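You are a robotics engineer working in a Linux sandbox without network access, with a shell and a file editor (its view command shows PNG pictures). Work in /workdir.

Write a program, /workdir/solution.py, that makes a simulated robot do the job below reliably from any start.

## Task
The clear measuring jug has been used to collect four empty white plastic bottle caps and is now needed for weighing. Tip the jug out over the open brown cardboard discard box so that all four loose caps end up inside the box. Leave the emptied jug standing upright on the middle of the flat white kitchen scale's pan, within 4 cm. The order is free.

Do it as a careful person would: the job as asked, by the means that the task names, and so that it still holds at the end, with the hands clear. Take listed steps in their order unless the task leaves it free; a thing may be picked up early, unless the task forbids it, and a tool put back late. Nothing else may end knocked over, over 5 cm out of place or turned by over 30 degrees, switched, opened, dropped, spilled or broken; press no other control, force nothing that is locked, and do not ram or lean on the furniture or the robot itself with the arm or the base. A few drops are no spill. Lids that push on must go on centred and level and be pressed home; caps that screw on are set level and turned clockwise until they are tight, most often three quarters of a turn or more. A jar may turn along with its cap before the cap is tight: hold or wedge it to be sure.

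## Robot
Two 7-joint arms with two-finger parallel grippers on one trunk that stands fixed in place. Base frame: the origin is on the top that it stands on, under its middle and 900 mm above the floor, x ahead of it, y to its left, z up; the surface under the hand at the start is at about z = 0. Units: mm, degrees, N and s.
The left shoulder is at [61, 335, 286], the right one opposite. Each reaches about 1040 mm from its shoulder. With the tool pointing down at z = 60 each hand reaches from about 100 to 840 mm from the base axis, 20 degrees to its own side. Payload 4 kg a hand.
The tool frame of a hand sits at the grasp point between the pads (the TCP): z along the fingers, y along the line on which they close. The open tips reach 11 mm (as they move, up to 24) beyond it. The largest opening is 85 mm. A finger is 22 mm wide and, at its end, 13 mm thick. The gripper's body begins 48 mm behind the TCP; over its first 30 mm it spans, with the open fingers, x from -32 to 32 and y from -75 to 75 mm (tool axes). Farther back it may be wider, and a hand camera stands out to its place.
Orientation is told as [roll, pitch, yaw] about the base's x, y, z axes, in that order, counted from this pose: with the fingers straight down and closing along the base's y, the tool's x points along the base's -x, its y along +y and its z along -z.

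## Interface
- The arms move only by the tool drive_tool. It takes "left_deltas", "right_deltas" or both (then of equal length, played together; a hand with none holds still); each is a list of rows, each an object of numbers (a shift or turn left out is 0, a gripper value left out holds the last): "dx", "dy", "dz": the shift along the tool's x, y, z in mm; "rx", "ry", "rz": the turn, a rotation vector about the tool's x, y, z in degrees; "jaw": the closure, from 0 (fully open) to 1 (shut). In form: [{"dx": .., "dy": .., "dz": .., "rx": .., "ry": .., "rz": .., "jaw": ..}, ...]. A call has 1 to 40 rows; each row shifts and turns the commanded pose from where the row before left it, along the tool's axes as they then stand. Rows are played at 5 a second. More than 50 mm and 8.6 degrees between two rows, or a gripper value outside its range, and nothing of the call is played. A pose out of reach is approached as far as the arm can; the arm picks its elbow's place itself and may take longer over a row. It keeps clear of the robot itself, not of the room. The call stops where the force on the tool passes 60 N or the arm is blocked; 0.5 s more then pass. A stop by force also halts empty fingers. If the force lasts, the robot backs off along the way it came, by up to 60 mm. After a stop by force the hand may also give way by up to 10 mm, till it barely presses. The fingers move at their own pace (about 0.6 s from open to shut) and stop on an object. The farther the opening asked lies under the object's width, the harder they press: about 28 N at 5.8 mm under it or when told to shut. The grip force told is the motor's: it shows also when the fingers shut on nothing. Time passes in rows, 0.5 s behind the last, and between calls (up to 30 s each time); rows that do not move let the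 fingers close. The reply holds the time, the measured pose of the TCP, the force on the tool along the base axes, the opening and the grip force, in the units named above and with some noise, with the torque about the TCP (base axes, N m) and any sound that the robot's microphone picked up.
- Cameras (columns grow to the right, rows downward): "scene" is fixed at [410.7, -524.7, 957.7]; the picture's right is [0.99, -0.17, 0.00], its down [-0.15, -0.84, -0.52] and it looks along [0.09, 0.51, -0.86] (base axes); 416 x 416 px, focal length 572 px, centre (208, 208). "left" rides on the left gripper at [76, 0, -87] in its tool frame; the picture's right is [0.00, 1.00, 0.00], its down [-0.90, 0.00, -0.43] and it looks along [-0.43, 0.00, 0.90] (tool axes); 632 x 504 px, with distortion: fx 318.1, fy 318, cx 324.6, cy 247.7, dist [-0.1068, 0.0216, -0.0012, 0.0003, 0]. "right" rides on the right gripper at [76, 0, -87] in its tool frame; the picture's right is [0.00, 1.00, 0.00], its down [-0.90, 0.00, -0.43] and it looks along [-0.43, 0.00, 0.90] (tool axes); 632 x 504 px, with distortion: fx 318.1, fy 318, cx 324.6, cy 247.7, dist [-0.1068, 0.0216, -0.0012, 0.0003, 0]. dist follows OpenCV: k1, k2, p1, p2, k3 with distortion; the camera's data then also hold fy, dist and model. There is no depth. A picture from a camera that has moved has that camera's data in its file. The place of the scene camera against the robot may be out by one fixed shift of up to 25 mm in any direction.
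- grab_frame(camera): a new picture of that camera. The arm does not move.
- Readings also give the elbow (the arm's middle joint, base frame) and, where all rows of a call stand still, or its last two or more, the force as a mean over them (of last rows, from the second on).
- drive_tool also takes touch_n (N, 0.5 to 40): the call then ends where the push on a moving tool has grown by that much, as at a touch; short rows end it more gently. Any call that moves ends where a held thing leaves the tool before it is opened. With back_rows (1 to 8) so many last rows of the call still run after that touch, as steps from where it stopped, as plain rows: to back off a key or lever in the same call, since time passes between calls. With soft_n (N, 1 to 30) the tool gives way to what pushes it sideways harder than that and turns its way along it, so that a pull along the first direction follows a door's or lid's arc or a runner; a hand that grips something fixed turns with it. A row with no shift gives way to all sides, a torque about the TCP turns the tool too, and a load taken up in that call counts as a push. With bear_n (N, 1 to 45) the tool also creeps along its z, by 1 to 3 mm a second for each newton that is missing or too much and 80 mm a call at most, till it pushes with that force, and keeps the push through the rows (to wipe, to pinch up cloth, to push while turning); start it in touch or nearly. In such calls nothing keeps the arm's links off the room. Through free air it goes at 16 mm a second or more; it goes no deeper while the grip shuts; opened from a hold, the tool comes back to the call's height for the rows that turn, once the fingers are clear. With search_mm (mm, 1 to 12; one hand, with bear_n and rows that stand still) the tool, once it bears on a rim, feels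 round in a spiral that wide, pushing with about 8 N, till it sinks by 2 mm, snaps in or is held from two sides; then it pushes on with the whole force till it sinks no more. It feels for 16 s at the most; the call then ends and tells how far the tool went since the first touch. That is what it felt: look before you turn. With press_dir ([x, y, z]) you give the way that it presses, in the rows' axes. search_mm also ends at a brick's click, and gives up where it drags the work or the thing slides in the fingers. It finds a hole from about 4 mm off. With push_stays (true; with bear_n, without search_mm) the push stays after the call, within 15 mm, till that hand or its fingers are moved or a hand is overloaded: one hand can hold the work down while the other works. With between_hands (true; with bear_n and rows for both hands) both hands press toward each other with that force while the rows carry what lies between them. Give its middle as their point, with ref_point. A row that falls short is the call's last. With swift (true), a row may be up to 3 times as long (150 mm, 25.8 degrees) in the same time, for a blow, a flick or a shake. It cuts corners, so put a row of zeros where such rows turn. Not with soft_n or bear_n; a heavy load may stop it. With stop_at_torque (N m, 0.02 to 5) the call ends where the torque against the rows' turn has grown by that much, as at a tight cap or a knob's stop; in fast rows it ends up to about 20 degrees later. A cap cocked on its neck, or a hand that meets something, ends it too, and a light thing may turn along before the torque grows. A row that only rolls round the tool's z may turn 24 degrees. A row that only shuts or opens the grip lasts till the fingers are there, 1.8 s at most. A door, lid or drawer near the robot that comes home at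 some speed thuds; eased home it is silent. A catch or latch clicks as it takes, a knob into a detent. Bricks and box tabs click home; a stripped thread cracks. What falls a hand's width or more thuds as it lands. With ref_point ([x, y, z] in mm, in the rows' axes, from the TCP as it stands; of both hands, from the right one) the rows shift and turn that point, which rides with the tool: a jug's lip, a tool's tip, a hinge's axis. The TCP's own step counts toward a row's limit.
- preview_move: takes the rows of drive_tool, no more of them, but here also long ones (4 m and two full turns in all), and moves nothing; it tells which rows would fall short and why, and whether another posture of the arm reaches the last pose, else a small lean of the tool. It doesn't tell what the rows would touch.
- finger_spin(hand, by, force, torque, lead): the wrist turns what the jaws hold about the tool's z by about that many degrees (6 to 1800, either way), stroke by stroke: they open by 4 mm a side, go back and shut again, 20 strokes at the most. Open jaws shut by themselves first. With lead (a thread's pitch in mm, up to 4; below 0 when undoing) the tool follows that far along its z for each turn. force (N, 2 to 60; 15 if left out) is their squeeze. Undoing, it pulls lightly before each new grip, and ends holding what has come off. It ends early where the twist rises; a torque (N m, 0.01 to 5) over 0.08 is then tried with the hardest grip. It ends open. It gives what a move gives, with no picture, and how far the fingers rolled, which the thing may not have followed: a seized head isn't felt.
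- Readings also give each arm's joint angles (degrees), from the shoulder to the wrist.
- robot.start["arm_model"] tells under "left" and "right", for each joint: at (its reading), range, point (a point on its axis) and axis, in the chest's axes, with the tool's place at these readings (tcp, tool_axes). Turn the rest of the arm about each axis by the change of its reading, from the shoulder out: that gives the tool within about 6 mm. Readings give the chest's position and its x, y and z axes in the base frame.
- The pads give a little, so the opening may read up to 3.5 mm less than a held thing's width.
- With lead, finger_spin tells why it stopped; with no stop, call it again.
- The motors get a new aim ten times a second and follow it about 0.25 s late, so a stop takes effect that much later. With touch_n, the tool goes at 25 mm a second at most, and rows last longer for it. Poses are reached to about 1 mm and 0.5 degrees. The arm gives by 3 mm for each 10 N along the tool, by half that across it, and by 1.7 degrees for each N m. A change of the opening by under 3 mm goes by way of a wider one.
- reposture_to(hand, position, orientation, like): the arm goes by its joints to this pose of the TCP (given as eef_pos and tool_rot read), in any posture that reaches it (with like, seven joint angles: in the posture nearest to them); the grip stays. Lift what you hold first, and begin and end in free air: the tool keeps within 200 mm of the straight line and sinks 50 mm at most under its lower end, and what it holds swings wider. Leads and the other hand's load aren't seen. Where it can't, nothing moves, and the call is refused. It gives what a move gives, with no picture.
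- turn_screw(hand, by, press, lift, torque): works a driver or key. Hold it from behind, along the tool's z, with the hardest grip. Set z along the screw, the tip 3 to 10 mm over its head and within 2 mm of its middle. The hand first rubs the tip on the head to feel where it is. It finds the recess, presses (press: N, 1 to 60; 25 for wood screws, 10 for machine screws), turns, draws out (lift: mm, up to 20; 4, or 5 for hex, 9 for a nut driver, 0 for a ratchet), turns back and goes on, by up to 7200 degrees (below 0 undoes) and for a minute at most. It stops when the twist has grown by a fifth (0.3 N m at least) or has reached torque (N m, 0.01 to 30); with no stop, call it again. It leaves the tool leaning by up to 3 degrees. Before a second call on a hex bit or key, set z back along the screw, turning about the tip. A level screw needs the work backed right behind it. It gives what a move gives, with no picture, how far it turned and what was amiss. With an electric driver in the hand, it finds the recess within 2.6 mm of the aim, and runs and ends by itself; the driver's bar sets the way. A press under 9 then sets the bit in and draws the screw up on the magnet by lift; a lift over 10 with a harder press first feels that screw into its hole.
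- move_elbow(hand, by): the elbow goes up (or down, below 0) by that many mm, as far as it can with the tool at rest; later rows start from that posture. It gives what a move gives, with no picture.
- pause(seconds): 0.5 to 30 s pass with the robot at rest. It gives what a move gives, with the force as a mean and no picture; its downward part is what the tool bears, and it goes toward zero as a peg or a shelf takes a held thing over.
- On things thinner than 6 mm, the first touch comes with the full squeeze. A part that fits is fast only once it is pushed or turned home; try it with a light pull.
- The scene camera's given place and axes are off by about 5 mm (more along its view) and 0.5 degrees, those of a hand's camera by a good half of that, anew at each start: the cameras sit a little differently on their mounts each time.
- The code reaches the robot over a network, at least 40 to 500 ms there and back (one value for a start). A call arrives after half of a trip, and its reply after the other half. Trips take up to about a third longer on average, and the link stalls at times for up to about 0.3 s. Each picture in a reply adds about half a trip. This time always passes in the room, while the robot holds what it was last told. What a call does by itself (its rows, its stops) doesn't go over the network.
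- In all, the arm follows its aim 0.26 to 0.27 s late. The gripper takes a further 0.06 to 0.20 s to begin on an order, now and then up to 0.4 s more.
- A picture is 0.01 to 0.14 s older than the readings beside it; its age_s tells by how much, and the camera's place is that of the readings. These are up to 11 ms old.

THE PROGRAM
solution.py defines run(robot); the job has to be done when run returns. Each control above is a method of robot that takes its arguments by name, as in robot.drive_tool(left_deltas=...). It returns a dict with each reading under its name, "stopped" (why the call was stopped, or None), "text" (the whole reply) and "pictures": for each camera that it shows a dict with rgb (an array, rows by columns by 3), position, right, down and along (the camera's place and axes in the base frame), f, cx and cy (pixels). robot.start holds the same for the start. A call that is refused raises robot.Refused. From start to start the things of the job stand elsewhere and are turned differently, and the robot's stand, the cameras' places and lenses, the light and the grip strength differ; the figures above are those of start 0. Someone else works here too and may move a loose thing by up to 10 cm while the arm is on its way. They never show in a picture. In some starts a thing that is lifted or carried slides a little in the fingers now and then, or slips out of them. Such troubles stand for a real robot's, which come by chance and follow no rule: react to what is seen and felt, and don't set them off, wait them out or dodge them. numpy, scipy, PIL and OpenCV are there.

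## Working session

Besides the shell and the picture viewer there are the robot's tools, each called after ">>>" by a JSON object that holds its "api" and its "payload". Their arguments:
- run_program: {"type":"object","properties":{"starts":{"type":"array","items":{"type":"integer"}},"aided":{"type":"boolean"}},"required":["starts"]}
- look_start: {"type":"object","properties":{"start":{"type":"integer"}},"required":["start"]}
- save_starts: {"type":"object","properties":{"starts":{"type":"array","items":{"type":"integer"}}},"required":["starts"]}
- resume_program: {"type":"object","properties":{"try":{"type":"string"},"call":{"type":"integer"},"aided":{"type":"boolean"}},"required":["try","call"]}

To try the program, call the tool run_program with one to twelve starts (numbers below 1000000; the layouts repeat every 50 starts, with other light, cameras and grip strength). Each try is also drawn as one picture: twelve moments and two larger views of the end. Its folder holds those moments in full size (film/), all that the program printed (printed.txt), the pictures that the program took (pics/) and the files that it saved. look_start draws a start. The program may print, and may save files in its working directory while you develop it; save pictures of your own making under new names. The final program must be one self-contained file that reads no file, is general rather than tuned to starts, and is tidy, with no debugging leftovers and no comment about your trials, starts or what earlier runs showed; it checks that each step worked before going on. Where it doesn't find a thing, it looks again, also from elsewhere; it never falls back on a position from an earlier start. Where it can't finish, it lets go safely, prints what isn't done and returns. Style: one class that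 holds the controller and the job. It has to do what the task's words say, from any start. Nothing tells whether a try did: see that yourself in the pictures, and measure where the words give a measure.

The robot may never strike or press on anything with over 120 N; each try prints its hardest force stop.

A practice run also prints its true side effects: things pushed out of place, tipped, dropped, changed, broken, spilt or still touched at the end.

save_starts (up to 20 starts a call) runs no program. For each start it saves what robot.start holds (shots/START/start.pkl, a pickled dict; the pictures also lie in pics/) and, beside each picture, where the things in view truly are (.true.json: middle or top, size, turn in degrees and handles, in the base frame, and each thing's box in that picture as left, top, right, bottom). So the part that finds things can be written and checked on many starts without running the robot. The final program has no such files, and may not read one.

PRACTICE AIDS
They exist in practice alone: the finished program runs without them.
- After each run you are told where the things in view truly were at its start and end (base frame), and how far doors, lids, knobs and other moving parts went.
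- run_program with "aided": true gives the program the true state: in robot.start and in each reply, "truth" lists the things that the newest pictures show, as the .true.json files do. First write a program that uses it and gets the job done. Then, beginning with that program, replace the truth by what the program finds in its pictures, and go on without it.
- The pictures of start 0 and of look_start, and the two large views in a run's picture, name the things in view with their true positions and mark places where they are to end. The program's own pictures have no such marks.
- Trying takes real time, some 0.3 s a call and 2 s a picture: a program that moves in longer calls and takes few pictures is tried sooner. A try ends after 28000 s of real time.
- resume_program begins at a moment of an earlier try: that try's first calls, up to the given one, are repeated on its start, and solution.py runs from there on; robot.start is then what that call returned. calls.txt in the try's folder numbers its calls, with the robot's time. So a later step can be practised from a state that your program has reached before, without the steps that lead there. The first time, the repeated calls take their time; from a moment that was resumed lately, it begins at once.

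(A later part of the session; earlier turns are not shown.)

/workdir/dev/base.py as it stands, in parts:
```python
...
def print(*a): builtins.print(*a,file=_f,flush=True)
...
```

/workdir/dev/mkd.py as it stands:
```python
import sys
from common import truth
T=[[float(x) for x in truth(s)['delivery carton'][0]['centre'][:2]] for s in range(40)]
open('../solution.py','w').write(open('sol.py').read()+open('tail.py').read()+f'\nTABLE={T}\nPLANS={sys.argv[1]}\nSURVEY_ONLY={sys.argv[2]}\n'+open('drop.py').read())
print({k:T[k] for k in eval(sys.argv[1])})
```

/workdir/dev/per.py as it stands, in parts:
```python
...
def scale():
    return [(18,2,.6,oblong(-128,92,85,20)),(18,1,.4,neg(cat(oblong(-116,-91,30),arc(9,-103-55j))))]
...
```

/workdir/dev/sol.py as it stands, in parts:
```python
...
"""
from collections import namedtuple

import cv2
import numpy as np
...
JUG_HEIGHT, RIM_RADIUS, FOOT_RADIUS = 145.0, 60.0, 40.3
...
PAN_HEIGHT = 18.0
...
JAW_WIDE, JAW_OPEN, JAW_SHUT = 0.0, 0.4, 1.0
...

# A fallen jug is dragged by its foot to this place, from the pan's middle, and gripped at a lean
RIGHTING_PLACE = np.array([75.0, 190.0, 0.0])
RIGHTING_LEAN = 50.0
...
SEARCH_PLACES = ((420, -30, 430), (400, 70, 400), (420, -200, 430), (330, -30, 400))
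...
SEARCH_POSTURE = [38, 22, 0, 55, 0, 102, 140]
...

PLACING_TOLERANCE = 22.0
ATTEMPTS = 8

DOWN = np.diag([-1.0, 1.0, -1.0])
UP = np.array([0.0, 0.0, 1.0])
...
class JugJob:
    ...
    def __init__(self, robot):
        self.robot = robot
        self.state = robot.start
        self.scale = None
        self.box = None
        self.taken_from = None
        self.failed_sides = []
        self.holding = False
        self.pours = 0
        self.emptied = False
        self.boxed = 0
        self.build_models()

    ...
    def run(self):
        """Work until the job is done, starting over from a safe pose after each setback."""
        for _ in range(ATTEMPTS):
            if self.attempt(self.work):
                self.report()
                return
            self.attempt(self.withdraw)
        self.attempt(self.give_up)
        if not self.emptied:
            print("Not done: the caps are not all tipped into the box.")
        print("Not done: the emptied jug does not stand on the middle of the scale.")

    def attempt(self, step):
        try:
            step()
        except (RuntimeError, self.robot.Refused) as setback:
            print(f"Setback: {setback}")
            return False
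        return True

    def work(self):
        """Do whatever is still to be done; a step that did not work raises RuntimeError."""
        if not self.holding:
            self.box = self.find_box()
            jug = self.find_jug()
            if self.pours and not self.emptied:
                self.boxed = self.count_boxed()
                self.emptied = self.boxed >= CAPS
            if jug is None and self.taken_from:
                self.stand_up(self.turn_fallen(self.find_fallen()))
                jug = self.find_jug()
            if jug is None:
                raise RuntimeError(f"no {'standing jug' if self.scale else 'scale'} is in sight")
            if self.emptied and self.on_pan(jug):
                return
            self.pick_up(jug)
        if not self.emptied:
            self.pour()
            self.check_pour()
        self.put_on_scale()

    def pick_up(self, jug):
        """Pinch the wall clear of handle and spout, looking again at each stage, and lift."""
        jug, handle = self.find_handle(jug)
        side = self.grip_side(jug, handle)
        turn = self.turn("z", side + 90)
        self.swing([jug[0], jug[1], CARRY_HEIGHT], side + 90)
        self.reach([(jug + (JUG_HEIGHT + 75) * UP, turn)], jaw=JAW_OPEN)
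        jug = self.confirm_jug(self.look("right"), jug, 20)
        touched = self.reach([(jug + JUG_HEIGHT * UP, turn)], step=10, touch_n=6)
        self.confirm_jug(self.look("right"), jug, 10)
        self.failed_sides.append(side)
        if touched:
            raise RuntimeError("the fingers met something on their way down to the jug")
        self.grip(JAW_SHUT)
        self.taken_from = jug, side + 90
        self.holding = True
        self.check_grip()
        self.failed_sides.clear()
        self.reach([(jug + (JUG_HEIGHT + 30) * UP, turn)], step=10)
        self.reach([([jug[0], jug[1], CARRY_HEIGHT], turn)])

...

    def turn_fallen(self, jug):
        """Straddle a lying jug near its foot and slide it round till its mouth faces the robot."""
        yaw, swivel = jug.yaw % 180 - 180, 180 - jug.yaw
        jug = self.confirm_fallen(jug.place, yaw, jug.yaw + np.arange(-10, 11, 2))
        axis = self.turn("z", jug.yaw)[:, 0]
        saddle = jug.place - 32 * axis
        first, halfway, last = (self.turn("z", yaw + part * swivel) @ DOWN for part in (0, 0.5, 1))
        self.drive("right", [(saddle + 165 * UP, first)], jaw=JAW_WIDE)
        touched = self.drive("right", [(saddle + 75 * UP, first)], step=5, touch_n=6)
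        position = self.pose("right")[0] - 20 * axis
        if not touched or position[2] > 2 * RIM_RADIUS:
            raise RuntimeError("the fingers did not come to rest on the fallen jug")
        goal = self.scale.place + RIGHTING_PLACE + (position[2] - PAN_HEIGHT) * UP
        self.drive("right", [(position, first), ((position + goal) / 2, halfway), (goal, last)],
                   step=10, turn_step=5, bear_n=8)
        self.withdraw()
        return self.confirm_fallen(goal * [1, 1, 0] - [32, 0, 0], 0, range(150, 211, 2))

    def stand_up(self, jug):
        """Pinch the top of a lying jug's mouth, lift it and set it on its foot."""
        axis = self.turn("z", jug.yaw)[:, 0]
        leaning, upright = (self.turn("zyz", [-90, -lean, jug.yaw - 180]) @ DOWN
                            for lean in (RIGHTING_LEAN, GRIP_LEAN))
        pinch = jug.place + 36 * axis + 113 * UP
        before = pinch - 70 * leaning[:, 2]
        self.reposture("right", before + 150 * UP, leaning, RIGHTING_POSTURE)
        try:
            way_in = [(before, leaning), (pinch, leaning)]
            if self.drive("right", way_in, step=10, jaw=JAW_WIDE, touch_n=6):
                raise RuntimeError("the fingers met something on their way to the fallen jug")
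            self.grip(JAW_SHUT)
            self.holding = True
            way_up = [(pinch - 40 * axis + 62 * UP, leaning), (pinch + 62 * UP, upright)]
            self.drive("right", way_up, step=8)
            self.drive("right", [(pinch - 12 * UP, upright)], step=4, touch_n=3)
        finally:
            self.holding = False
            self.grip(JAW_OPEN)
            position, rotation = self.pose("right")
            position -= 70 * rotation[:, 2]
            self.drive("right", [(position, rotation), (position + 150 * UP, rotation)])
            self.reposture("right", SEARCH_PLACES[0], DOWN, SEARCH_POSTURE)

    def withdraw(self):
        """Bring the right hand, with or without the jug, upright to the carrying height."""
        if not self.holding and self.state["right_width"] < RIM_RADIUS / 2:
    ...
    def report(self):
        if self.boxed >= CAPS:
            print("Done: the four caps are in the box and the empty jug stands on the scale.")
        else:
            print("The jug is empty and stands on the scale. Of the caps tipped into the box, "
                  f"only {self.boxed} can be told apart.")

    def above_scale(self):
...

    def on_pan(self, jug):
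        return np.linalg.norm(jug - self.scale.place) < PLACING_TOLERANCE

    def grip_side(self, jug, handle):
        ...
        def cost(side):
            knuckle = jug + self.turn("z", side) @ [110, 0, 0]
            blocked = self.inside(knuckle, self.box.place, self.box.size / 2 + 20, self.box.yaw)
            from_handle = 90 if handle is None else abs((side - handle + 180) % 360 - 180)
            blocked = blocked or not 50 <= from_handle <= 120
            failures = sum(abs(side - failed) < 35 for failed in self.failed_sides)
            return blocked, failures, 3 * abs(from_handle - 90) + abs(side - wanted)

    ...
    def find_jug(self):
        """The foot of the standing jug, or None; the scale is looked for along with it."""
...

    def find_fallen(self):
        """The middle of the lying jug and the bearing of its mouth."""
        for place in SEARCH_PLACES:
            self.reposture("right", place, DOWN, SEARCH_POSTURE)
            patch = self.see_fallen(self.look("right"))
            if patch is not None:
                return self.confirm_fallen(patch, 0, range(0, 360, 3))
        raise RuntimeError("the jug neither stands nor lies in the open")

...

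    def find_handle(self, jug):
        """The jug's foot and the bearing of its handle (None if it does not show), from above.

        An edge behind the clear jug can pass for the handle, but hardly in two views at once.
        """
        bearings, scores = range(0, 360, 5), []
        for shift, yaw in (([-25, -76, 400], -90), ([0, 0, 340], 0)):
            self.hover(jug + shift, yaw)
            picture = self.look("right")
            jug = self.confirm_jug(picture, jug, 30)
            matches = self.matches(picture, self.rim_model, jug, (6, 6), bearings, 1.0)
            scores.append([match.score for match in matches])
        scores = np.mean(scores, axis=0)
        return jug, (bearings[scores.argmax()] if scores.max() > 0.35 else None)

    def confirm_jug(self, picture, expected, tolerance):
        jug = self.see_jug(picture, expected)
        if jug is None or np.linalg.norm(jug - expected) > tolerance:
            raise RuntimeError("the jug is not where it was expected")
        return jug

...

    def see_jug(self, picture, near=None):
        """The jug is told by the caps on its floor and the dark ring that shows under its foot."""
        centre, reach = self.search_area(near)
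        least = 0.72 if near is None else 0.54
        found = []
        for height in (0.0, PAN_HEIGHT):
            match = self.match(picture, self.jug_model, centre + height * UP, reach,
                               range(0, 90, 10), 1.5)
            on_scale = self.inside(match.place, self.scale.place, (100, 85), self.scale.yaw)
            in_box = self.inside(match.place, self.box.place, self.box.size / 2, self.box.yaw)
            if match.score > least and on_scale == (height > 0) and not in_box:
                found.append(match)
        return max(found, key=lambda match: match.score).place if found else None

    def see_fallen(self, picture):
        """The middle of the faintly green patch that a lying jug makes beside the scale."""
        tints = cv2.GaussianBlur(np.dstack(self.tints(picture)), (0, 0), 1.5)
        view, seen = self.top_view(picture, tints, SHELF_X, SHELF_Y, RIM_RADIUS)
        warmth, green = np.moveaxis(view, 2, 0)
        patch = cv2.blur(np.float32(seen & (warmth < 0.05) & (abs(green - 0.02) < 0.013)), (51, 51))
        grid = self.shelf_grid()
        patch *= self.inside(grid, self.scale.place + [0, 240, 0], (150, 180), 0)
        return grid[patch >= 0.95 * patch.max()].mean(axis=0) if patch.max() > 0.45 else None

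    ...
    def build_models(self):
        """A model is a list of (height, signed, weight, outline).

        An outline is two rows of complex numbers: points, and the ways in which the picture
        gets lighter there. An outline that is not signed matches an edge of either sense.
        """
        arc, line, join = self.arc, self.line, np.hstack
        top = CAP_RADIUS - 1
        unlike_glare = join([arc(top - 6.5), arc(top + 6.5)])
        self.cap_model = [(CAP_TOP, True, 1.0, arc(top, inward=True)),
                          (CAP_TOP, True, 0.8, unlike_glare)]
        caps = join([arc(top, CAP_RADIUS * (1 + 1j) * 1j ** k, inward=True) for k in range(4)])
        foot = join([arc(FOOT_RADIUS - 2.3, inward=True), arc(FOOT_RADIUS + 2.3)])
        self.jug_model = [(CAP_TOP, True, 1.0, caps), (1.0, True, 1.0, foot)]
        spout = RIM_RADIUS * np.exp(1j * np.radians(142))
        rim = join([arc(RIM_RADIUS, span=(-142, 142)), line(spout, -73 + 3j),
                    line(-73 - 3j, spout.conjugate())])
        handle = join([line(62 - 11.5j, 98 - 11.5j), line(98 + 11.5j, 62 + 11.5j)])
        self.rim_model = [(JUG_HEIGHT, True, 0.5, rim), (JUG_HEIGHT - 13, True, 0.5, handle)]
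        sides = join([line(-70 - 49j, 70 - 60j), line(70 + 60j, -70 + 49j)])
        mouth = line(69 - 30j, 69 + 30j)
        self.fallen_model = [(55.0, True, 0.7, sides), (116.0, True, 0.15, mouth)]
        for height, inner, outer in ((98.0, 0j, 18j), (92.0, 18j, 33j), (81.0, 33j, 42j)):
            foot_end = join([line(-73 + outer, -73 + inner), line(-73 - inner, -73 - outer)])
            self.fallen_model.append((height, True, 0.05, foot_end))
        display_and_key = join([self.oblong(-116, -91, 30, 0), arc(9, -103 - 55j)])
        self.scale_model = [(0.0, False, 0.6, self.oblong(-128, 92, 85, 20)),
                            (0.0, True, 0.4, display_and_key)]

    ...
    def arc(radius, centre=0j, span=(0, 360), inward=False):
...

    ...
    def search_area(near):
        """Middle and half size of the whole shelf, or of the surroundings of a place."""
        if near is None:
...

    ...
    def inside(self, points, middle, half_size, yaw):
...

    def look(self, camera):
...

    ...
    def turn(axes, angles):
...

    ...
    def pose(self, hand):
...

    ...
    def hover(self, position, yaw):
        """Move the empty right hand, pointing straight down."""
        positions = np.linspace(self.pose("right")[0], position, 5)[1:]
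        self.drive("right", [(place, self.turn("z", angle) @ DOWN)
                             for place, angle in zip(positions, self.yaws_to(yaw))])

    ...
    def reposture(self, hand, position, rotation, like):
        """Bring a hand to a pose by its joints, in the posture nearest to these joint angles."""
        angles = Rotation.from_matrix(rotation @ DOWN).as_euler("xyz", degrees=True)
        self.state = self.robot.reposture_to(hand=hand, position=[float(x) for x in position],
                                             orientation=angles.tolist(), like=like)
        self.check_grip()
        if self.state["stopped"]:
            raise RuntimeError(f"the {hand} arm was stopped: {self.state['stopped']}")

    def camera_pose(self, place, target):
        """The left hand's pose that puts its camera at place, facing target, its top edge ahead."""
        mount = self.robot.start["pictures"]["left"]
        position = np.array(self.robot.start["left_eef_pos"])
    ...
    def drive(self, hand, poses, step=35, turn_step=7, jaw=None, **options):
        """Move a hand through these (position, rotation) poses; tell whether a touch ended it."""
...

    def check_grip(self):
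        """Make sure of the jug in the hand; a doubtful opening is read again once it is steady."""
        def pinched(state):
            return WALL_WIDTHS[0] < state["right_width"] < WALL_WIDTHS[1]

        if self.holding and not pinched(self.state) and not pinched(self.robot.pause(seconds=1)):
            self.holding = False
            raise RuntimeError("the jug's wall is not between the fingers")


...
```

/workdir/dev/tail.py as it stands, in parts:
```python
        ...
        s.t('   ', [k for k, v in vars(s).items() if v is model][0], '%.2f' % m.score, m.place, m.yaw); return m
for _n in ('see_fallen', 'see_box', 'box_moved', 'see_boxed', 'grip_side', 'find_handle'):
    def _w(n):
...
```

```bash
cd /workdir/dev; python - <<'EOF'
s=open('sol.py').read()
def rep(a,b):
    global s
    assert s.count(a)==1,(s.count(a),a)
    s=s.replace(a,b)
def between(a,b,new):
    global s
    i=s.index(a); j=s.index(b,i); s=s[:i]+new+s[j:]

rep('''PLACING_TOLERANCE = 22.0
ATTEMPTS = 8
''','''# How far beyond the pan's middle the wrist stays clear of the shelf's back wall
WRIST_DEPTH = 132.0

PLACING_TOLERANCE = 22.0
ATTEMPTS, KNOCKS = 8, 2
''')
rep('''        self.holding = False
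        self.pours = 0
''','''        self.holding = False
        self.knocks = 0
        self.pours = 0
''')
rep('''            self.attempt(self.withdraw)
        self.attempt(self.give_up)
''','''            self.attempt(self.withdraw)
            if self.knocks >= KNOCKS:
                break
        self.attempt(self.give_up)
''')
rep('''                self.stand_up(self.turn_fallen(self.find_fallen()))
                jug = self.find_jug()
            if jug is None:
                raise RuntimeError(f"no {'standing jug' if self.scale else 'scale'} is in sight")
''','''                jug = self.recover()
            if jug is None:
                raise RuntimeError(f"the {'jug' if self.scale else 'scale'} is not in sight")
''')
between('    def turn_fallen(self, jug):','    def stand_up(self, jug):','''    def recover(self):
        """Roughly where a dropped jug stands; if it lies on its side, it is stood up first."""
        patch = self.find_patch()
        jug = self.find_fallen(patch, range(0, 360, 3))
        if jug is None:
            return patch
        jug = self.find_fallen(self.turn_fallen(jug), range(150, 211, 2))
        if jug is None:
            raise RuntimeError("the fallen jug did not follow the fingers")
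        return self.stand_up(jug)

    def turn_fallen(self, jug):
        """Straddle a lying jug and slide it to the righting place, its mouth toward the robot."""
        axis = self.turn("z", jug.yaw)[:, 0]
        saddle = jug.place - 32 * axis
        if saddle[0] > self.deepest():
            raise RuntimeError("the fallen jug lies too near the back wall")
        yaw, swivel = jug.yaw % 180 - 180, 180 - jug.yaw
        first, halfway, last = (self.turn("z", yaw + part * swivel) @ DOWN for part in (0, 0.5, 1))
        self.hover(saddle + 300 * UP, yaw)
        self.drive("right", [(saddle + 200 * UP, first)], jaw=JAW_WIDE)
        touched = self.drive("right", [(saddle + 75 * UP, first)], step=5, touch_n=6)
        position = self.pose("right")[0] - 20 * axis
        if not touched or position[2] > 2 * RIM_RADIUS:
            raise RuntimeError("the fingers did not come to rest on the fallen jug")
        middle = self.scale.place * [1, 1, 0] + RIGHTING_PLACE
        goal = middle + [32, 0, position[2]]
        self.drive("right", [(position, first), ((position + goal) / 2, halfway), (goal, last)],
                   step=10, turn_step=5, bear_n=8)
        self.withdraw()
        return middle

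''')
rep('RIGHTING_PLACE = np.array([75.0, 190.0, 0.0])','RIGHTING_PLACE = np.array([43.0, 190.0, 0.0])')
rep('# A fallen jug is dragged by its foot to this place, from the pan\'s middle, and gripped at a lean','# A fallen jug is slid to this place, from the pan\'s middle, and gripped at this lean')
rep('''        """Pinch the top of a lying jug's mouth, lift it and set it on its foot."""''','''        """Pinch the top of a lying jug's mouth, lift it and tell where it was set on its foot."""''')
rep('''            self.reposture("right", SEARCH_PLACES[0], DOWN, SEARCH_POSTURE)

''','''            self.reposture("right", SEARCH_PLACES[0], DOWN, SEARCH_POSTURE)
        return jug.place + 80 * axis

''')
rep('''            print("The jug is empty and stands on the scale. Of the caps tipped into the box, "
                  f"only {self.boxed} can be told apart.")
''','''            print("Perhaps not done: the empty jug stands on the scale, but only "
                  f"{self.boxed} of the four caps can be told apart in the box.")
''')
rep('''    def on_pan(self, jug):''','''    def deepest(self):
        return self.scale.place[0] + WRIST_DEPTH

    def on_pan(self, jug):''')
rep('''            failures = sum(abs(side - failed) < 35 for failed in self.failed_sides)
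            return blocked, failures, 3''','''            by_wall = jug[0] + 78 * np.cos(np.radians(side)) > self.deepest()
            failures = sum(abs(side - failed) < 35 for failed in self.failed_sides)
            return blocked, by_wall, failures, 3''')
between('    def find_fallen(self):','    def find_handle(self, jug):','''    def find_patch(self):
        for place in SEARCH_PLACES:
            self.reposture("right", place, DOWN, SEARCH_POSTURE)
            patch = self.see_patch(self.look("right"))
            if patch is not None:
                return patch
        raise RuntimeError("the jug neither stands nor lies in the open")

    def find_fallen(self, near, bearings):
        """The middle of the lying jug and the bearing of its mouth, or None."""
        self.hover(near + [25, 0, 310], 0)
        jug = self.match(self.look("right"), self.fallen_model, near, (45, 45), bearings, 1.5)
        return jug if jug.score > 0.5 else None

''')
between('    def see_jug(self, picture, near=None):','            on_scale = self.inside(','''    def see_jug(self, picture, near=None):
        """The jug is told by the dark ring under its foot, with the caps on its floor or its rim."""
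        centre, reach = self.search_area(near)
        least = 0.72 if near is None else 0.54
        models = (self.jug_model, range(0, 90, 10)), (self.bare_model, [0])
        found = []
        for (model, yaws), height in product(models, (0.0, PAN_HEIGHT)):
            match = self.match(picture, model, centre + height * UP, reach, yaws, 1.5)
''')
rep('from collections import namedtuple\n','from collections import namedtuple\nfrom itertools import product\n')
rep('''    def see_fallen(self, picture):
        """The middle of the faintly green patch that a lying jug makes beside the scale."""''','''    def see_patch(self, picture):
        """The middle of the faintly green patch that the jug makes beside the scale."""''')
rep('''        spout = RIM_RADIUS''','''        self.bare_model = [(JUG_HEIGHT, True, 0.78, arc(RIM_RADIUS)), (1.0, True, 0.78, foot)]
        spout = RIM_RADIUS''')
rep('''        """Move the empty right hand, pointing straight down."""
''','''        """Move the empty right hand, pointing straight down, and stop short of the back wall."""
        position = np.minimum(position, [self.deepest(), np.inf, np.inf])
''')
rep('''        self.check_grip()
        if self.state["stopped"]:
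            raise RuntimeError(f"the {hand} arm was stopped: {self.state['stopped']}")
''','''        self.check_grip()
        self.check_stop(hand)
''')
rep('''            if self.state["stopped"]:
                if "touch_n" in options:
                    return True
                raise RuntimeError(f"the {hand} arm was stopped: {self.state['stopped']}")
        return False
''','''            if self.state["stopped"] and "touch_n" in options:
                return True
            self.check_stop(hand)
        return False
''')
rep('''    def check_grip(self):''','''    def check_stop(self, hand):
        if self.state["stopped"]:
            self.knocks += 1
            raise RuntimeError(f"the {hand} arm was stopped: {self.state['stopped']}")

    def check_grip(self):''')
open('sol.py','w').write(s)
EOF
sed -i "s/'see_fallen'/'see_patch'/" tail.py; awk 'length>100{print FILENAME": "FNR}' sol.py; python -m pyflakes sol.py 2>&1 | head; grep -h "fallen_model" ../runs/039_start9103[02]/trace.txt | awk '{print $2}' | tr '\n' ' '; grep -h -A2 "see_fallen" ../runs/039_start9103[02]/trace.txt | grep see_fallen | head -20
```

```text
sol.py: 417
python3.13: No module named pyflakes
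0.70 0.73 0.85 0.46 0.46 0.40 0.41 0.39 0.56 0.59 0.80 0.43 0.45 0.43 0.43 0.43 0.44     see_fallen [371.3 121.4   0. ]
    see_fallen None
    see_fallen [383.4  -3.    0. ]
    see_fallen None
    see_fallen [383.9  -2.2   0. ]
    see_fallen [342.2  89.5   0. ]
    see_fallen [340.1  86.5   0. ]
    see_fallen [340.6  86.9   0. ]
    see_fallen [354.7  55.6   0. ]
    see_fallen [505.3  57.4   0. ]
    see_fallen [502.4  57.    0. ]
    see_fallen [503.5  52.3   0. ]
    see_fallen [504.2  56.    0. ]
    see_fallen [503.4  55.8   0. ]
    see_fallen [500.   56.7   0. ]
```

```bash
cd /workdir/dev; python - <<'EOF'
s=open('sol.py').read()
def rep(a,b):
    global s
    assert s.count(a)==1,(s.count(a),a)
    s=s.replace(a,b)
rep('''        if jug is None:
            return patch
''','''        if jug is None:
            return self.confirm_jug(self.look("right"), patch, 80)
''')
rep('"""The jug is told by the dark ring under its foot, with the caps on its floor or its rim."""','"""The jug is told by the dark ring under its foot, along with its caps or its rim."""')
open('sol.py','w').write(s)
EOF
awk 'length>100{print FILENAME": "FNR}' sol.py
python mkd.py "{29:('pick_up',2,.9),30:('pour',1,.2),32:('pour',1,.9),34:('pick_up',2,.6),35:('check_pour',1,.6),36:('put_on_scale',1,1),37:('pour',1,.7),0:('check_pour',1,.8)}" False
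```

```text
{29: [412.0, 298.0], 30: [377.0, 296.0], 32: [508.0, 257.0], 34: [427.0, 241.0], 35: [521.0, 202.0], 36: [463.0, 258.0], 37: [475.0, 211.0], 0: [369.0, 186.0]}
```

>>> {"api": "run_program", "payload": {"starts": [91029,91030,91032,91034,91035,91036,91037,91050], "aided": true}}

```text
start 91029: the program ran to its end; ended at 276 s after 127 calls; force stops 0; side effects: none; picture: runs/040_start91029/film.png
truly, at the start (base frame, mm): measuring jug middle [510.0, 62.0, 73.0], turned 167.0 degrees; delivery carton middle [412.0, 298.0, 75.0], turned -90.0 degrees; kitchen scale pan top [398.0, -155.0, 18.0], turned -90.0 degrees; bottle cap middle [547.0, 74.0, 12.0], turned -102.0 degrees; bottle cap middle [538.0, 35.0, 12.0], turned -105.0 degrees; bottle cap middle [509.0, 82.0, 12.0], turned -105.0 degrees; bottle cap middle [500.0, 44.0, 12.0], turned -102.0 degrees; bottle cap middle [394.0, -303.0, 190.0], turned -93.0 degrees; bottle cap middle [465.0, -297.0, 190.0], turned -90.0 degrees; bottle cap middle [538.0, -306.0, 190.0], turned -88.0 degrees; bottle cap middle [392.0, -402.0, 190.0], turned -92.0 degrees; bottle cap middle [465.0, -404.0, 190.0], turned -89.0 degrees; green tea bottle middle [394.0, -303.0, 97.0], turned -93.0 degrees; green tea bottle middle [465.0, -297.0, 97.0], turned -90.0 degrees; bottle cap middle [395.0, 525.0, 196.0], turned -80.0 degrees; bottle cap middle [539.0, -405.0, 190.0], turned -91.0 degrees
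truly, at the end (base frame, mm): measuring jug middle [414.0, -158.0, 91.0], turned -14.0 degrees; delivery carton middle [412.0, 298.0, 75.0], turned -90.0 degrees; kitchen scale pan top [398.0, -155.0, 18.0], turned -90.0 degrees; bottle cap middle [475.0, 228.0, 14.0], turned 51.0 degrees; bottle cap middle [360.0, 267.0, 14.0], turned 37.0 degrees; bottle cap middle [440.0, 270.0, 14.0], turned 175.0 degrees; bottle cap middle [428.0, 230.0, 14.0], turned 147.0 degrees; bottle cap middle [394.0, -303.0, 190.0], turned -93.0 degrees; bottle cap middle [465.0, -297.0, 190.0], turned -90.0 degrees; bottle cap middle [538.0, -306.0, 190.0], turned -88.0 degrees; kitchen scale middle [380.0, -155.0, 9.0], turned -90.0 degrees; green tea bottle middle [394.0, -303.0, 97.0], turned -93.0 degrees; green tea bottle middle [465.0, -297.0, 97.0], turned -90.0 degrees; kitchen scale tare button middle [294.0, -210.0, 19.0], slid to -0.0 (shut 0.0, open 2.0); green tea bottle middle [538.0, -306.0, 97.0], turned -88.0 degrees; green tea bottle middle [392.0, -402.0, 97.0], turned -92.0 degrees
truly, parts that move: kitchen scale tare button slides from 0 (shut) to 2 (open) mm: -0 at the start, -0 to -0 on the way, -0 at the end; clear ticket flap turns from 0 (shut) to 105 (open) degrees: -0 at the start, -0 to -0 on the way, -0 at the end
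layout 29 drop ('pick_up', 2, 0.9)
Setback: the jug's wall is not between the fingers
Setback: the jug is not where it was expected
Setback: the jug is not where it was expected
Setback: the jug is not where it was expected
Done: the four caps are in the box and the empty jug stands on the scale.

start 91030: the program ran to its end; ended at 248 s after 110 calls; force stops 0; side effects: none; picture: runs/040_start91030/film.png
truly, at the start (base frame, mm): measuring jug middle [343.0, 72.0, 73.0], turned 3.0 degrees; delivery carton middle [377.0, 296.0, 75.0], turned 4.0 degrees; kitchen scale pan top [398.0, -155.0, 18.0], turned -90.0 degrees; bottle cap middle [310.0, 50.0, 12.0], turned 95.0 degrees; bottle cap middle [308.0, 89.0, 12.0], turned 91.0 degrees; bottle cap middle [349.0, 53.0, 12.0], turned 91.0 degrees; bottle cap middle [346.0, 92.0, 12.0], turned 94.0 degrees; bottle cap middle [465.0, -297.0, 190.0], turned -90.0 degrees; bottle cap middle [394.0, -303.0, 190.0], turned -93.0 degrees; bottle cap middle [538.0, -306.0, 190.0], turned -88.0 degrees; bottle cap middle [395.0, 525.0, 196.0], turned -80.0 degrees; green tea bottle middle [465.0, -297.0, 97.0], turned -90.0 degrees; bottle cap middle [474.0, 528.0, 196.0], turned -110.0 degrees; bottle cap middle [465.0, -404.0, 190.0], turned -89.0 degrees; kitchen scale middle [380.0, -155.0, 9.0], turned -90.0 degrees; green tea bottle middle [394.0, -303.0, 97.0], turned -93.0 degrees
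truly, at the end (base frame, mm): measuring jug middle [411.0, -154.0, 91.0], turned -2.0 degrees; delivery carton middle [378.0, 302.0, 75.0], turned 4.0 degrees; kitchen scale pan top [398.0, -155.0, 18.0], turned -90.0 degrees; bottle cap middle [317.0, 181.0, 8.0], turned -92.0 degrees; bottle cap middle [367.0, 240.0, 25.0], turned 152.0 degrees; bottle cap middle [270.0, 187.0, 8.0], turned -25.0 degrees; bottle cap middle [391.0, 268.0, 14.0], turned 106.0 degrees; bottle cap middle [394.0, -303.0, 190.0], turned -93.0 degrees; bottle cap middle [465.0, -297.0, 190.0], turned -90.0 degrees; bottle cap middle [538.0, -306.0, 190.0], turned -88.0 degrees; kitchen scale middle [380.0, -155.0, 9.0], turned -90.0 degrees; green tea bottle middle [394.0, -303.0, 97.0], turned -93.0 degrees; green tea bottle middle [465.0, -297.0, 97.0], turned -90.0 degrees; bottle cap middle [392.0, -402.0, 190.0], turned -92.0 degrees; kitchen scale tare button middle [294.0, -210.0, 19.0], slid to -0.0 (shut 0.0, open 2.0); green tea bottle middle [538.0, -306.0, 97.0], turned -88.0 degrees
truly, parts that move: kitchen scale tare button slides from 0 (shut) to 2 (open) mm: -0 at the start, -0 to -0 on the way, -0 at the end; clear ticket flap turns from 0 (shut) to 105 (open) degrees: -0 at the start, -0 to -0 on the way, -0 at the end
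layout 30 drop ('pour', 1, 0.2)
Setback: the jug's wall is not between the fingers
Setback: only 2 caps show in the box
Perhaps not done: the empty jug stands on the scale, but only 2 of the four caps can be told apart in the box.

start 91032: the program ran to its end; ended at 444 s after 192 calls; force stops 0; side effects: none; picture: runs/040_start91032/film.png
truly, at the start (base frame, mm): measuring jug middle [609.0, 27.0, 73.0], turned 1.0 degrees; delivery carton middle [508.0, 257.0, 75.0], turned -85.0 degrees; kitchen scale pan top [498.0, -155.0, 18.0], turned -90.0 degrees; bottle cap middle [575.0, 7.0, 12.0], turned 92.0 degrees; bottle cap middle [574.0, 46.0, 12.0], turned 89.0 degrees; bottle cap middle [614.0, 8.0, 12.0], turned 89.0 degrees; bottle cap middle [613.0, 47.0, 12.0], turned 92.0 degrees; bottle cap middle [494.0, -303.0, 190.0], turned -93.0 degrees; bottle cap middle [565.0, -297.0, 190.0], turned -90.0 degrees; kitchen scale tare button middle [394.0, -210.0, 19.0], slid to -0.0 (shut 0.0, open 2.0); bottle cap middle [492.0, -402.0, 190.0], turned -92.0 degrees; green tea bottle middle [494.0, -303.0, 97.0], turned -93.0 degrees; bottle cap middle [638.0, -306.0, 190.0], turned -88.0 degrees; kitchen scale middle [480.0, -155.0, 9.0], turned -90.0 degrees; price ticket middle [320.0, -138.0, -25.0], turned -90.0 degrees; green tea bottle middle [565.0, -297.0, 97.0], turned -90.0 degrees
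truly, at the end (base frame, mm): measuring jug middle [454.0, -2.0, 73.0], turned -92.0 degrees; delivery carton middle [510.0, 258.0, 75.0], turned -85.0 degrees; kitchen scale pan top [498.0, -155.0, 18.0], turned -90.0 degrees; bottle cap middle [448.0, 44.0, 25.0], turned 48.0 degrees; bottle cap middle [272.0, 162.0, 8.0], turned 172.0 degrees; bottle cap middle [421.0, 0.0, 23.0], turned -71.0 degrees; bottle cap middle [467.0, 10.0, 12.0], turned 74.0 degrees; bottle cap middle [494.0, -303.0, 190.0], turned -93.0 degrees; kitchen scale middle [480.0, -155.0, 9.0], turned -90.0 degrees; bottle cap middle [565.0, -297.0, 190.0], turned -90.0 degrees; kitchen scale tare button middle [394.0, -210.0, 19.0], slid to -0.0 (shut 0.0, open 2.0); green tea bottle middle [494.0, -303.0, 97.0], turned -93.0 degrees; bottle cap middle [638.0, -306.0, 190.0], turned -88.0 degrees; price ticket middle [320.0, -138.0, -25.0], turned -90.0 degrees; price ticket middle [320.0, 127.0, -25.0], turned -90.0 degrees; clear ticket flap middle [283.0, 145.0, -3.0], turned to -0.0 degrees (shut 0.0, open 105.0)
truly, parts that move: kitchen scale tare button slides from 0 (shut) to 2 (open) mm: -0 at the start, -0 to -0 on the way, -0 at the end; clear ticket flap turns from 0 (shut) to 105 (open) degrees: -0 at the start, -0 to -0 on the way, -0 at the end
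layout 32 drop ('pour', 1, 0.9)
Setback: the jug's wall is not between the fingers
Setback: the jug is not where it was expected
Setback: the fingers did not come to rest on the fallen jug
Setback: the fingers did not come to rest on the fallen jug
Setback: the jug is not where it was expected
Setback: the jug is not where it was expected
Setback: the fingers did not come to rest on the fallen jug
Setback: the fingers did not come to rest on the fallen jug
Not done: the caps are not all tipped into the box.
Not done: the emptied jug does not stand on the middle of the scale.

start 91034: the program ran to its end; ended at 433 s after 190 calls; force stops 0; side effects: none; picture: runs/040_start91034/film.png
truly, at the start (base frame, mm): measuring jug middle [392.0, -1.0, 73.0], turned 169.0 degrees; delivery carton middle [427.0, 241.0, 75.0], turned -86.0 degrees; kitchen scale pan top [398.0, -205.0, 18.0], turned -90.0 degrees; bottle cap middle [429.0, 12.0, 12.0], turned -99.0 degrees; bottle cap middle [422.0, -27.0, 12.0], turned -102.0 degrees; bottle cap middle [390.0, 19.0, 12.0], turned -102.0 degrees; bottle cap middle [383.0, -20.0, 12.0], turned -100.0 degrees; bottle cap middle [394.0, -353.0, 190.0], turned -93.0 degrees; bottle cap middle [465.0, -347.0, 190.0], turned -90.0 degrees; bottle cap middle [392.0, -452.0, 190.0], turned -92.0 degrees; green tea bottle middle [394.0, -353.0, 97.0], turned -93.0 degrees; bottle cap middle [465.0, -454.0, 190.0], turned -89.0 degrees; bottle cap middle [395.0, 475.0, 196.0], turned -80.0 degrees; green tea bottle middle [465.0, -347.0, 97.0], turned -90.0 degrees; kitchen scale middle [380.0, -205.0, 9.0], turned -90.0 degrees; kitchen scale tare button middle [294.0, -260.0, 19.0], slid to -0.0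 (shut 0.0, open 2.0)
truly, at the end (base frame, mm): measuring jug middle [409.0, -209.0, 91.0], turned -6.0 degrees; delivery carton middle [427.0, 241.0, 75.0], turned -86.0 degrees; kitchen scale pan top [393.0, -216.0, 18.0], turned -93.0 degrees; bottle cap middle [411.0, 140.0, 14.0], turned 33.0 degrees; bottle cap middle [409.0, 178.0, 25.0], turned 91.0 degrees; bottle cap middle [405.0, 241.0, 14.0], turned 19.0 degrees; bottle cap middle [496.0, 153.0, 14.0], turned -138.0 degrees; bottle cap middle [394.0, -353.0, 190.0], turned -93.0 degrees; bottle cap middle [465.0, -350.0, 190.0], turned -90.0 degrees; bottle cap middle [538.0, -356.0, 190.0], turned -88.0 degrees; green tea bottle middle [394.0, -353.0, 97.0], turned -93.0 degrees; kitchen scale middle [375.0, -215.0, 9.0], turned -93.0 degrees; green tea bottle middle [465.0, -350.0, 97.0], turned -90.0 degrees; bottle cap middle [392.0, -452.0, 190.0], turned -92.0 degrees; kitchen scale tare button middle [286.0, -266.0, 19.0], slid to -0.0 (shut 0.0, open 2.0); green tea bottle middle [538.0, -356.0, 97.0], turned -88.0 degrees
truly, parts that move: kitchen scale tare button slides from 0 (shut) to 2 (open) mm: -0 at the start, -0 to -0 on the way, -0 at the end; green power key slides from 0 (shut) to 4 (open) mm: -0 at the start, -0 to -0 on the way, -0 at the end; clear ticket flap turns from 0 (shut) to 105 (open) degrees: -0 at the start, -0 to -0 on the way, -0 at the end
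layout 34 drop ('pick_up', 2, 0.6)
Setback: the jug's wall is not between the fingers
Setback: the fallen jug did not follow the fingers
Setback: the fingers met something on their way to the fallen jug
Setback: the fallen jug did not follow the fingers
Setback: the fallen jug did not follow the fingers
Setback: the jug is not where it was expected
Done: the four caps are in the box and the empty jug stands on the scale.

start 91035: the program ran to its end; ended at 201 s after 87 calls; force stops 0; side effects: none; picture: runs/040_start91035/film.png
truly, at the start (base frame, mm): measuring jug middle [558.0, -3.0, 73.0], turned -175.0 degrees; delivery carton middle [521.0, 202.0, 75.0], turned -7.0 degrees; kitchen scale pan top [498.0, -205.0, 18.0], turned -90.0 degrees; bottle cap middle [591.0, 19.0, 12.0], turned -84.0 degrees; bottle cap middle [594.0, -20.0, 12.0], turned -87.0 degrees; bottle cap middle [552.0, 16.0, 12.0], turned -87.0 degrees; bottle cap middle [555.0, -23.0, 12.0], turned -84.0 degrees; bottle cap middle [494.0, -353.0, 190.0], turned -93.0 degrees; bottle cap middle [565.0, -347.0, 190.0], turned -90.0 degrees; bottle cap middle [492.0, -452.0, 190.0], turned -92.0 degrees; kitchen scale tare button middle [394.0, -260.0, 19.0], slid to -0.0 (shut 0.0, open 2.0); green tea bottle middle [494.0, -353.0, 97.0], turned -93.0 degrees; bottle cap middle [638.0, -356.0, 190.0], turned -88.0 degrees; kitchen scale middle [480.0, -205.0, 9.0], turned -90.0 degrees; price ticket middle [320.0, -188.0, -25.0], turned -90.0 degrees; bottle cap middle [565.0, -454.0, 190.0], turned -89.0 degrees
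truly, at the end (base frame, mm): measuring jug middle [512.0, -205.0, 91.0], turned -7.0 degrees; delivery carton middle [520.0, 214.0, 75.0], turned -8.0 degrees; kitchen scale pan top [498.0, -205.0, 18.0], turned -90.0 degrees; bottle cap middle [543.0, 166.0, 14.0], turned -176.0 degrees; bottle cap middle [489.0, 204.0, 14.0], turned 118.0 degrees; bottle cap middle [584.0, 159.0, 14.0], turned -38.0 degrees; bottle cap middle [467.0, 157.0, 25.0], turned 151.0 degrees; bottle cap middle [494.0, -353.0, 190.0], turned -93.0 degrees; bottle cap middle [565.0, -347.0, 190.0], turned -90.0 degrees; bottle cap middle [638.0, -356.0, 190.0], turned -88.0 degrees; kitchen scale middle [480.0, -205.0, 9.0], turned -90.0 degrees; green tea bottle middle [494.0, -353.0, 97.0], turned -93.0 degrees; green tea bottle middle [565.0, -347.0, 97.0], turned -90.0 degrees; kitchen scale tare button middle [394.0, -260.0, 19.0], slid to -0.0 (shut 0.0, open 2.0); green tea bottle middle [638.0, -356.0, 97.0], turned -88.0 degrees; green tea bottle middle [492.0, -452.0, 97.0], turned -92.0 degrees
truly, parts that move: kitchen scale tare button slides from 0 (shut) to 2 (open) mm: -0 at the start, -0 to -0 on the way, -0 at the end; green power key slides from 0 (shut) to 4 (open) mm: -0 at the start, -0 to -0 on the way, -0 at the end; clear ticket flap turns from 0 (shut) to 105 (open) degrees: -0 at the start, -0 to -0 on the way, -0 at the end
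layout 35 drop ('check_pour', 1, 0.6)
Setback: the jug's wall is not between the fingers
Done: the four caps are in the box and the empty jug stands on the scale.

start 91036: the program ran to its end; ended at 246 s after 100 calls; force stops 0; side effects: none; picture: runs/040_start91036/film.png
truly, at the start (base frame, mm): measuring jug middle [491.0, 5.0, 73.0], turned -2.0 degrees; delivery carton middle [463.0, 258.0, 75.0], turned -96.0 degrees; kitchen scale pan top [498.0, -205.0, 18.0], turned -90.0 degrees; bottle cap middle [456.0, -13.0, 12.0], turned 89.0 degrees; bottle cap middle [457.0, 26.0, 12.0], turned 86.0 degrees; bottle cap middle [495.0, -14.0, 12.0], turned 86.0 degrees; bottle cap middle [496.0, 25.0, 12.0], turned 89.0 degrees; bottle cap middle [494.0, -353.0, 190.0], turned -93.0 degrees; bottle cap middle [565.0, -347.0, 190.0], turned -90.0 degrees; bottle cap middle [495.0, 475.0, 196.0], turned -80.0 degrees; kitchen scale tare button middle [394.0, -260.0, 19.0], slid to -0.0 (shut 0.0, open 2.0); clear ticket flap middle [283.0, 95.0, -3.0], turned to -0.0 degrees (shut 0.0, open 105.0); kitchen scale middle [480.0, -205.0, 9.0], turned -90.0 degrees; bottle cap middle [492.0, -452.0, 190.0], turned -92.0 degrees; green tea bottle middle [494.0, -353.0, 97.0], turned -93.0 degrees; bottle cap middle [638.0, -356.0, 190.0], turned -88.0 degrees
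truly, at the end (base frame, mm): measuring jug middle [485.0, -200.0, 91.0], turned 174.0 degrees; delivery carton middle [463.0, 258.0, 75.0], turned -96.0 degrees; kitchen scale pan top [498.0, -205.0, 18.0], turned -90.0 degrees; bottle cap middle [420.0, 161.0, 25.0], turned -42.0 degrees; bottle cap middle [459.0, 159.0, 14.0], turned -178.0 degrees; bottle cap middle [521.0, 199.0, 25.0], turned -8.0 degrees; bottle cap middle [414.0, 220.0, 14.0], turned 143.0 degrees; bottle cap middle [494.0, -353.0, 190.0], turned -93.0 degrees; bottle cap middle [565.0, -347.0, 190.0], turned -90.0 degrees; bottle cap middle [638.0, -356.0, 190.0], turned -88.0 degrees; kitchen scale middle [480.0, -205.0, 9.0], turned -90.0 degrees; green tea bottle middle [494.0, -353.0, 97.0], turned -93.0 degrees; green tea bottle middle [565.0, -347.0, 97.0], turned -90.0 degrees; bottle cap middle [492.0, -452.0, 190.0], turned -92.0 degrees; kitchen scale tare button middle [394.0, -260.0, 19.0], slid to -0.0 (shut 0.0, open 2.0); bottle cap middle [565.0, -454.0, 190.0], turned -89.0 degrees
truly, parts that move: kitchen scale tare button slides from 0 (shut) to 2 (open) mm: -0 at the start, -0 to -0 on the way, -0 at the end; clear ticket flap turns from 0 (shut) to 105 (open) degrees: -0 at the start, -0 to -0 on the way, -0 at the end; green power key slides from 0 (shut) to 4 (open) mm: -0 at the start, -0 to -0 on the way, -0 at the end
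layout 36 drop ('put_on_scale', 1, 1)
Setback: the jug's wall is not between the fingers
Setback: the jug is not where it was expected
Done: the four caps are in the box and the empty jug stands on the scale.

start 91037: the program ran to its end; ended at 216 s after 89 calls; force stops 0; side effects: none; picture: runs/040_start91037/film.png
truly, at the start (base frame, mm): measuring jug middle [516.0, -46.0, 73.0], turned -156.0 degrees; delivery carton middle [475.0, 211.0, 75.0], turned -95.0 degrees; kitchen scale pan top [448.0, -255.0, 18.0], turned -90.0 degrees; bottle cap middle [539.0, -14.0, 12.0], turned -65.0 degrees; bottle cap middle [555.0, -50.0, 12.0], turned -68.0 degrees; bottle cap middle [503.0, -30.0, 12.0], turned -68.0 degrees; bottle cap middle [519.0, -66.0, 12.0], turned -65.0 degrees; bottle cap middle [444.0, -403.0, 190.0], turned -93.0 degrees; bottle cap middle [515.0, -397.0, 190.0], turned -90.0 degrees; bottle cap middle [442.0, -502.0, 190.0], turned -92.0 degrees; bottle cap middle [515.0, -504.0, 190.0], turned -89.0 degrees; green tea bottle middle [444.0, -403.0, 97.0], turned -93.0 degrees; bottle cap middle [445.0, 425.0, 196.0], turned -80.0 degrees; green tea bottle middle [515.0, -397.0, 97.0], turned -90.0 degrees; kitchen scale middle [430.0, -255.0, 9.0], turned -90.0 degrees; kitchen scale tare button middle [344.0, -310.0, 19.0], slid to -0.0 (shut 0.0, open 2.0)
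truly, at the end (base frame, mm): measuring jug middle [462.0, -254.0, 91.0], turned 1.0 degrees; delivery carton middle [475.0, 211.0, 75.0], turned -95.0 degrees; kitchen scale pan top [448.0, -255.0, 18.0], turned -90.0 degrees; bottle cap middle [511.0, 147.0, 25.0], turned 122.0 degrees; bottle cap middle [500.0, 111.0, 25.0], turned -108.0 degrees; bottle cap middle [445.0, 189.0, 14.0], turned -157.0 degrees; bottle cap middle [406.0, 150.0, 25.0], turned 95.0 degrees; bottle cap middle [444.0, -403.0, 190.0], turned -93.0 degrees; bottle cap middle [515.0, -397.0, 190.0], turned -90.0 degrees; bottle cap middle [588.0, -406.0, 190.0], turned -88.0 degrees; kitchen scale middle [430.0, -255.0, 9.0], turned -90.0 degrees; green tea bottle middle [444.0, -403.0, 97.0], turned -93.0 degrees; green tea bottle middle [515.0, -397.0, 97.0], turned -90.0 degrees; kitchen scale tare button middle [344.0, -310.0, 19.0], slid to -0.0 (shut 0.0, open 2.0); green tea bottle middle [588.0, -406.0, 97.0], turned -88.0 degrees; green power key middle [345.0, 596.0, 320.0], slid to -0.0 (shut 0.0, open 4.0)
truly, parts that move: kitchen scale tare button slides from 0 (shut) to 2 (open) mm: -0 at the start, -0 to -0 on the way, -0 at the end; green power key slides from 0 (shut) to 4 (open) mm: -0 at the start, -0 to -0 on the way, -0 at the end; clear ticket flap turns from 0 (shut) to 105 (open) degrees: -0 at the start, -0 to -0 on the way, -0 at the end
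layout 37 drop ('pour', 1, 0.7)
Setback: the jug's wall is not between the fingers
Done: the four caps are in the box and the empty jug stands on the scale.

start 91050: the program ran to its end; ended at 196 s after 87 calls; force stops 0; side effects: none; picture: runs/040_start91050/film.png
truly, at the start (base frame, mm): measuring jug middle [557.0, -64.0, 73.0], turned -171.0 degrees; delivery carton middle [369.0, 186.0, 75.0], turned -92.0 degrees; kitchen scale pan top [448.0, -255.0, 18.0], turned -90.0 degrees; bottle cap middle [587.0, -40.0, 12.0], turned -79.0 degrees; bottle cap middle [593.0, -78.0, 12.0], turned -83.0 degrees; bottle cap middle [548.0, -46.0, 12.0], turned -83.0 degrees; bottle cap middle [555.0, -85.0, 12.0], turned -80.0 degrees; bottle cap middle [444.0, -403.0, 190.0], turned -93.0 degrees; bottle cap middle [515.0, -397.0, 190.0], turned -90.0 degrees; bottle cap middle [445.0, 425.0, 196.0], turned -80.0 degrees; bottle cap middle [524.0, 428.0, 196.0], turned -110.0 degrees; bottle cap middle [442.0, -502.0, 190.0], turned -92.0 degrees; green tea bottle middle [444.0, -403.0, 97.0], turned -93.0 degrees; kitchen scale tare button middle [344.0, -310.0, 19.0], slid to -0.0 (shut 0.0, open 2.0); kitchen scale middle [430.0, -255.0, 9.0], turned -90.0 degrees; bottle cap middle [515.0, -504.0, 190.0], turned -89.0 degrees
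truly, at the end (base frame, mm): measuring jug middle [462.0, -258.0, 91.0], turned -3.0 degrees; delivery carton middle [369.0, 188.0, 75.0], turned -92.0 degrees; kitchen scale pan top [448.0, -255.0, 18.0], turned -90.0 degrees; bottle cap middle [360.0, 91.0, 14.0], turned 113.0 degrees; bottle cap middle [386.0, 190.0, 25.0], turned 142.0 degrees; bottle cap middle [309.0, 115.0, 25.0], turned -137.0 degrees; bottle cap middle [429.0, 86.0, 14.0], turned 128.0 degrees; bottle cap middle [444.0, -403.0, 190.0], turned -93.0 degrees; bottle cap middle [515.0, -397.0, 190.0], turned -90.0 degrees; bottle cap middle [588.0, -406.0, 190.0], turned -88.0 degrees; kitchen scale middle [430.0, -255.0, 9.0], turned -90.0 degrees; green tea bottle middle [444.0, -403.0, 97.0], turned -93.0 degrees; green tea bottle middle [515.0, -397.0, 97.0], turned -90.0 degrees; kitchen scale tare button middle [344.0, -310.0, 19.0], slid to -0.0 (shut 0.0, open 2.0); green tea bottle middle [588.0, -406.0, 97.0], turned -88.0 degrees; green power key middle [345.0, 596.0, 320.0], slid to -0.0 (shut 0.0, open 4.0)
truly, parts that move: kitchen scale tare button slides from 0 (shut) to 2 (open) mm: -0 at the start, -0 to -0 on the way, -0 at the end; green power key slides from 0 (shut) to 4 (open) mm: -0 at the start, -0 to -0 on the way, -0 at the end; clear ticket flap turns from 0 (shut) to 105 (open) degrees: -0 at the start, -0 to -0 on the way, -0 at the end
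layout 0 drop ('check_pour', 1, 0.8)
Setback: the jug's wall is not between the fingers
Done: the four caps are in the box and the empty jug stands on the scale.
```

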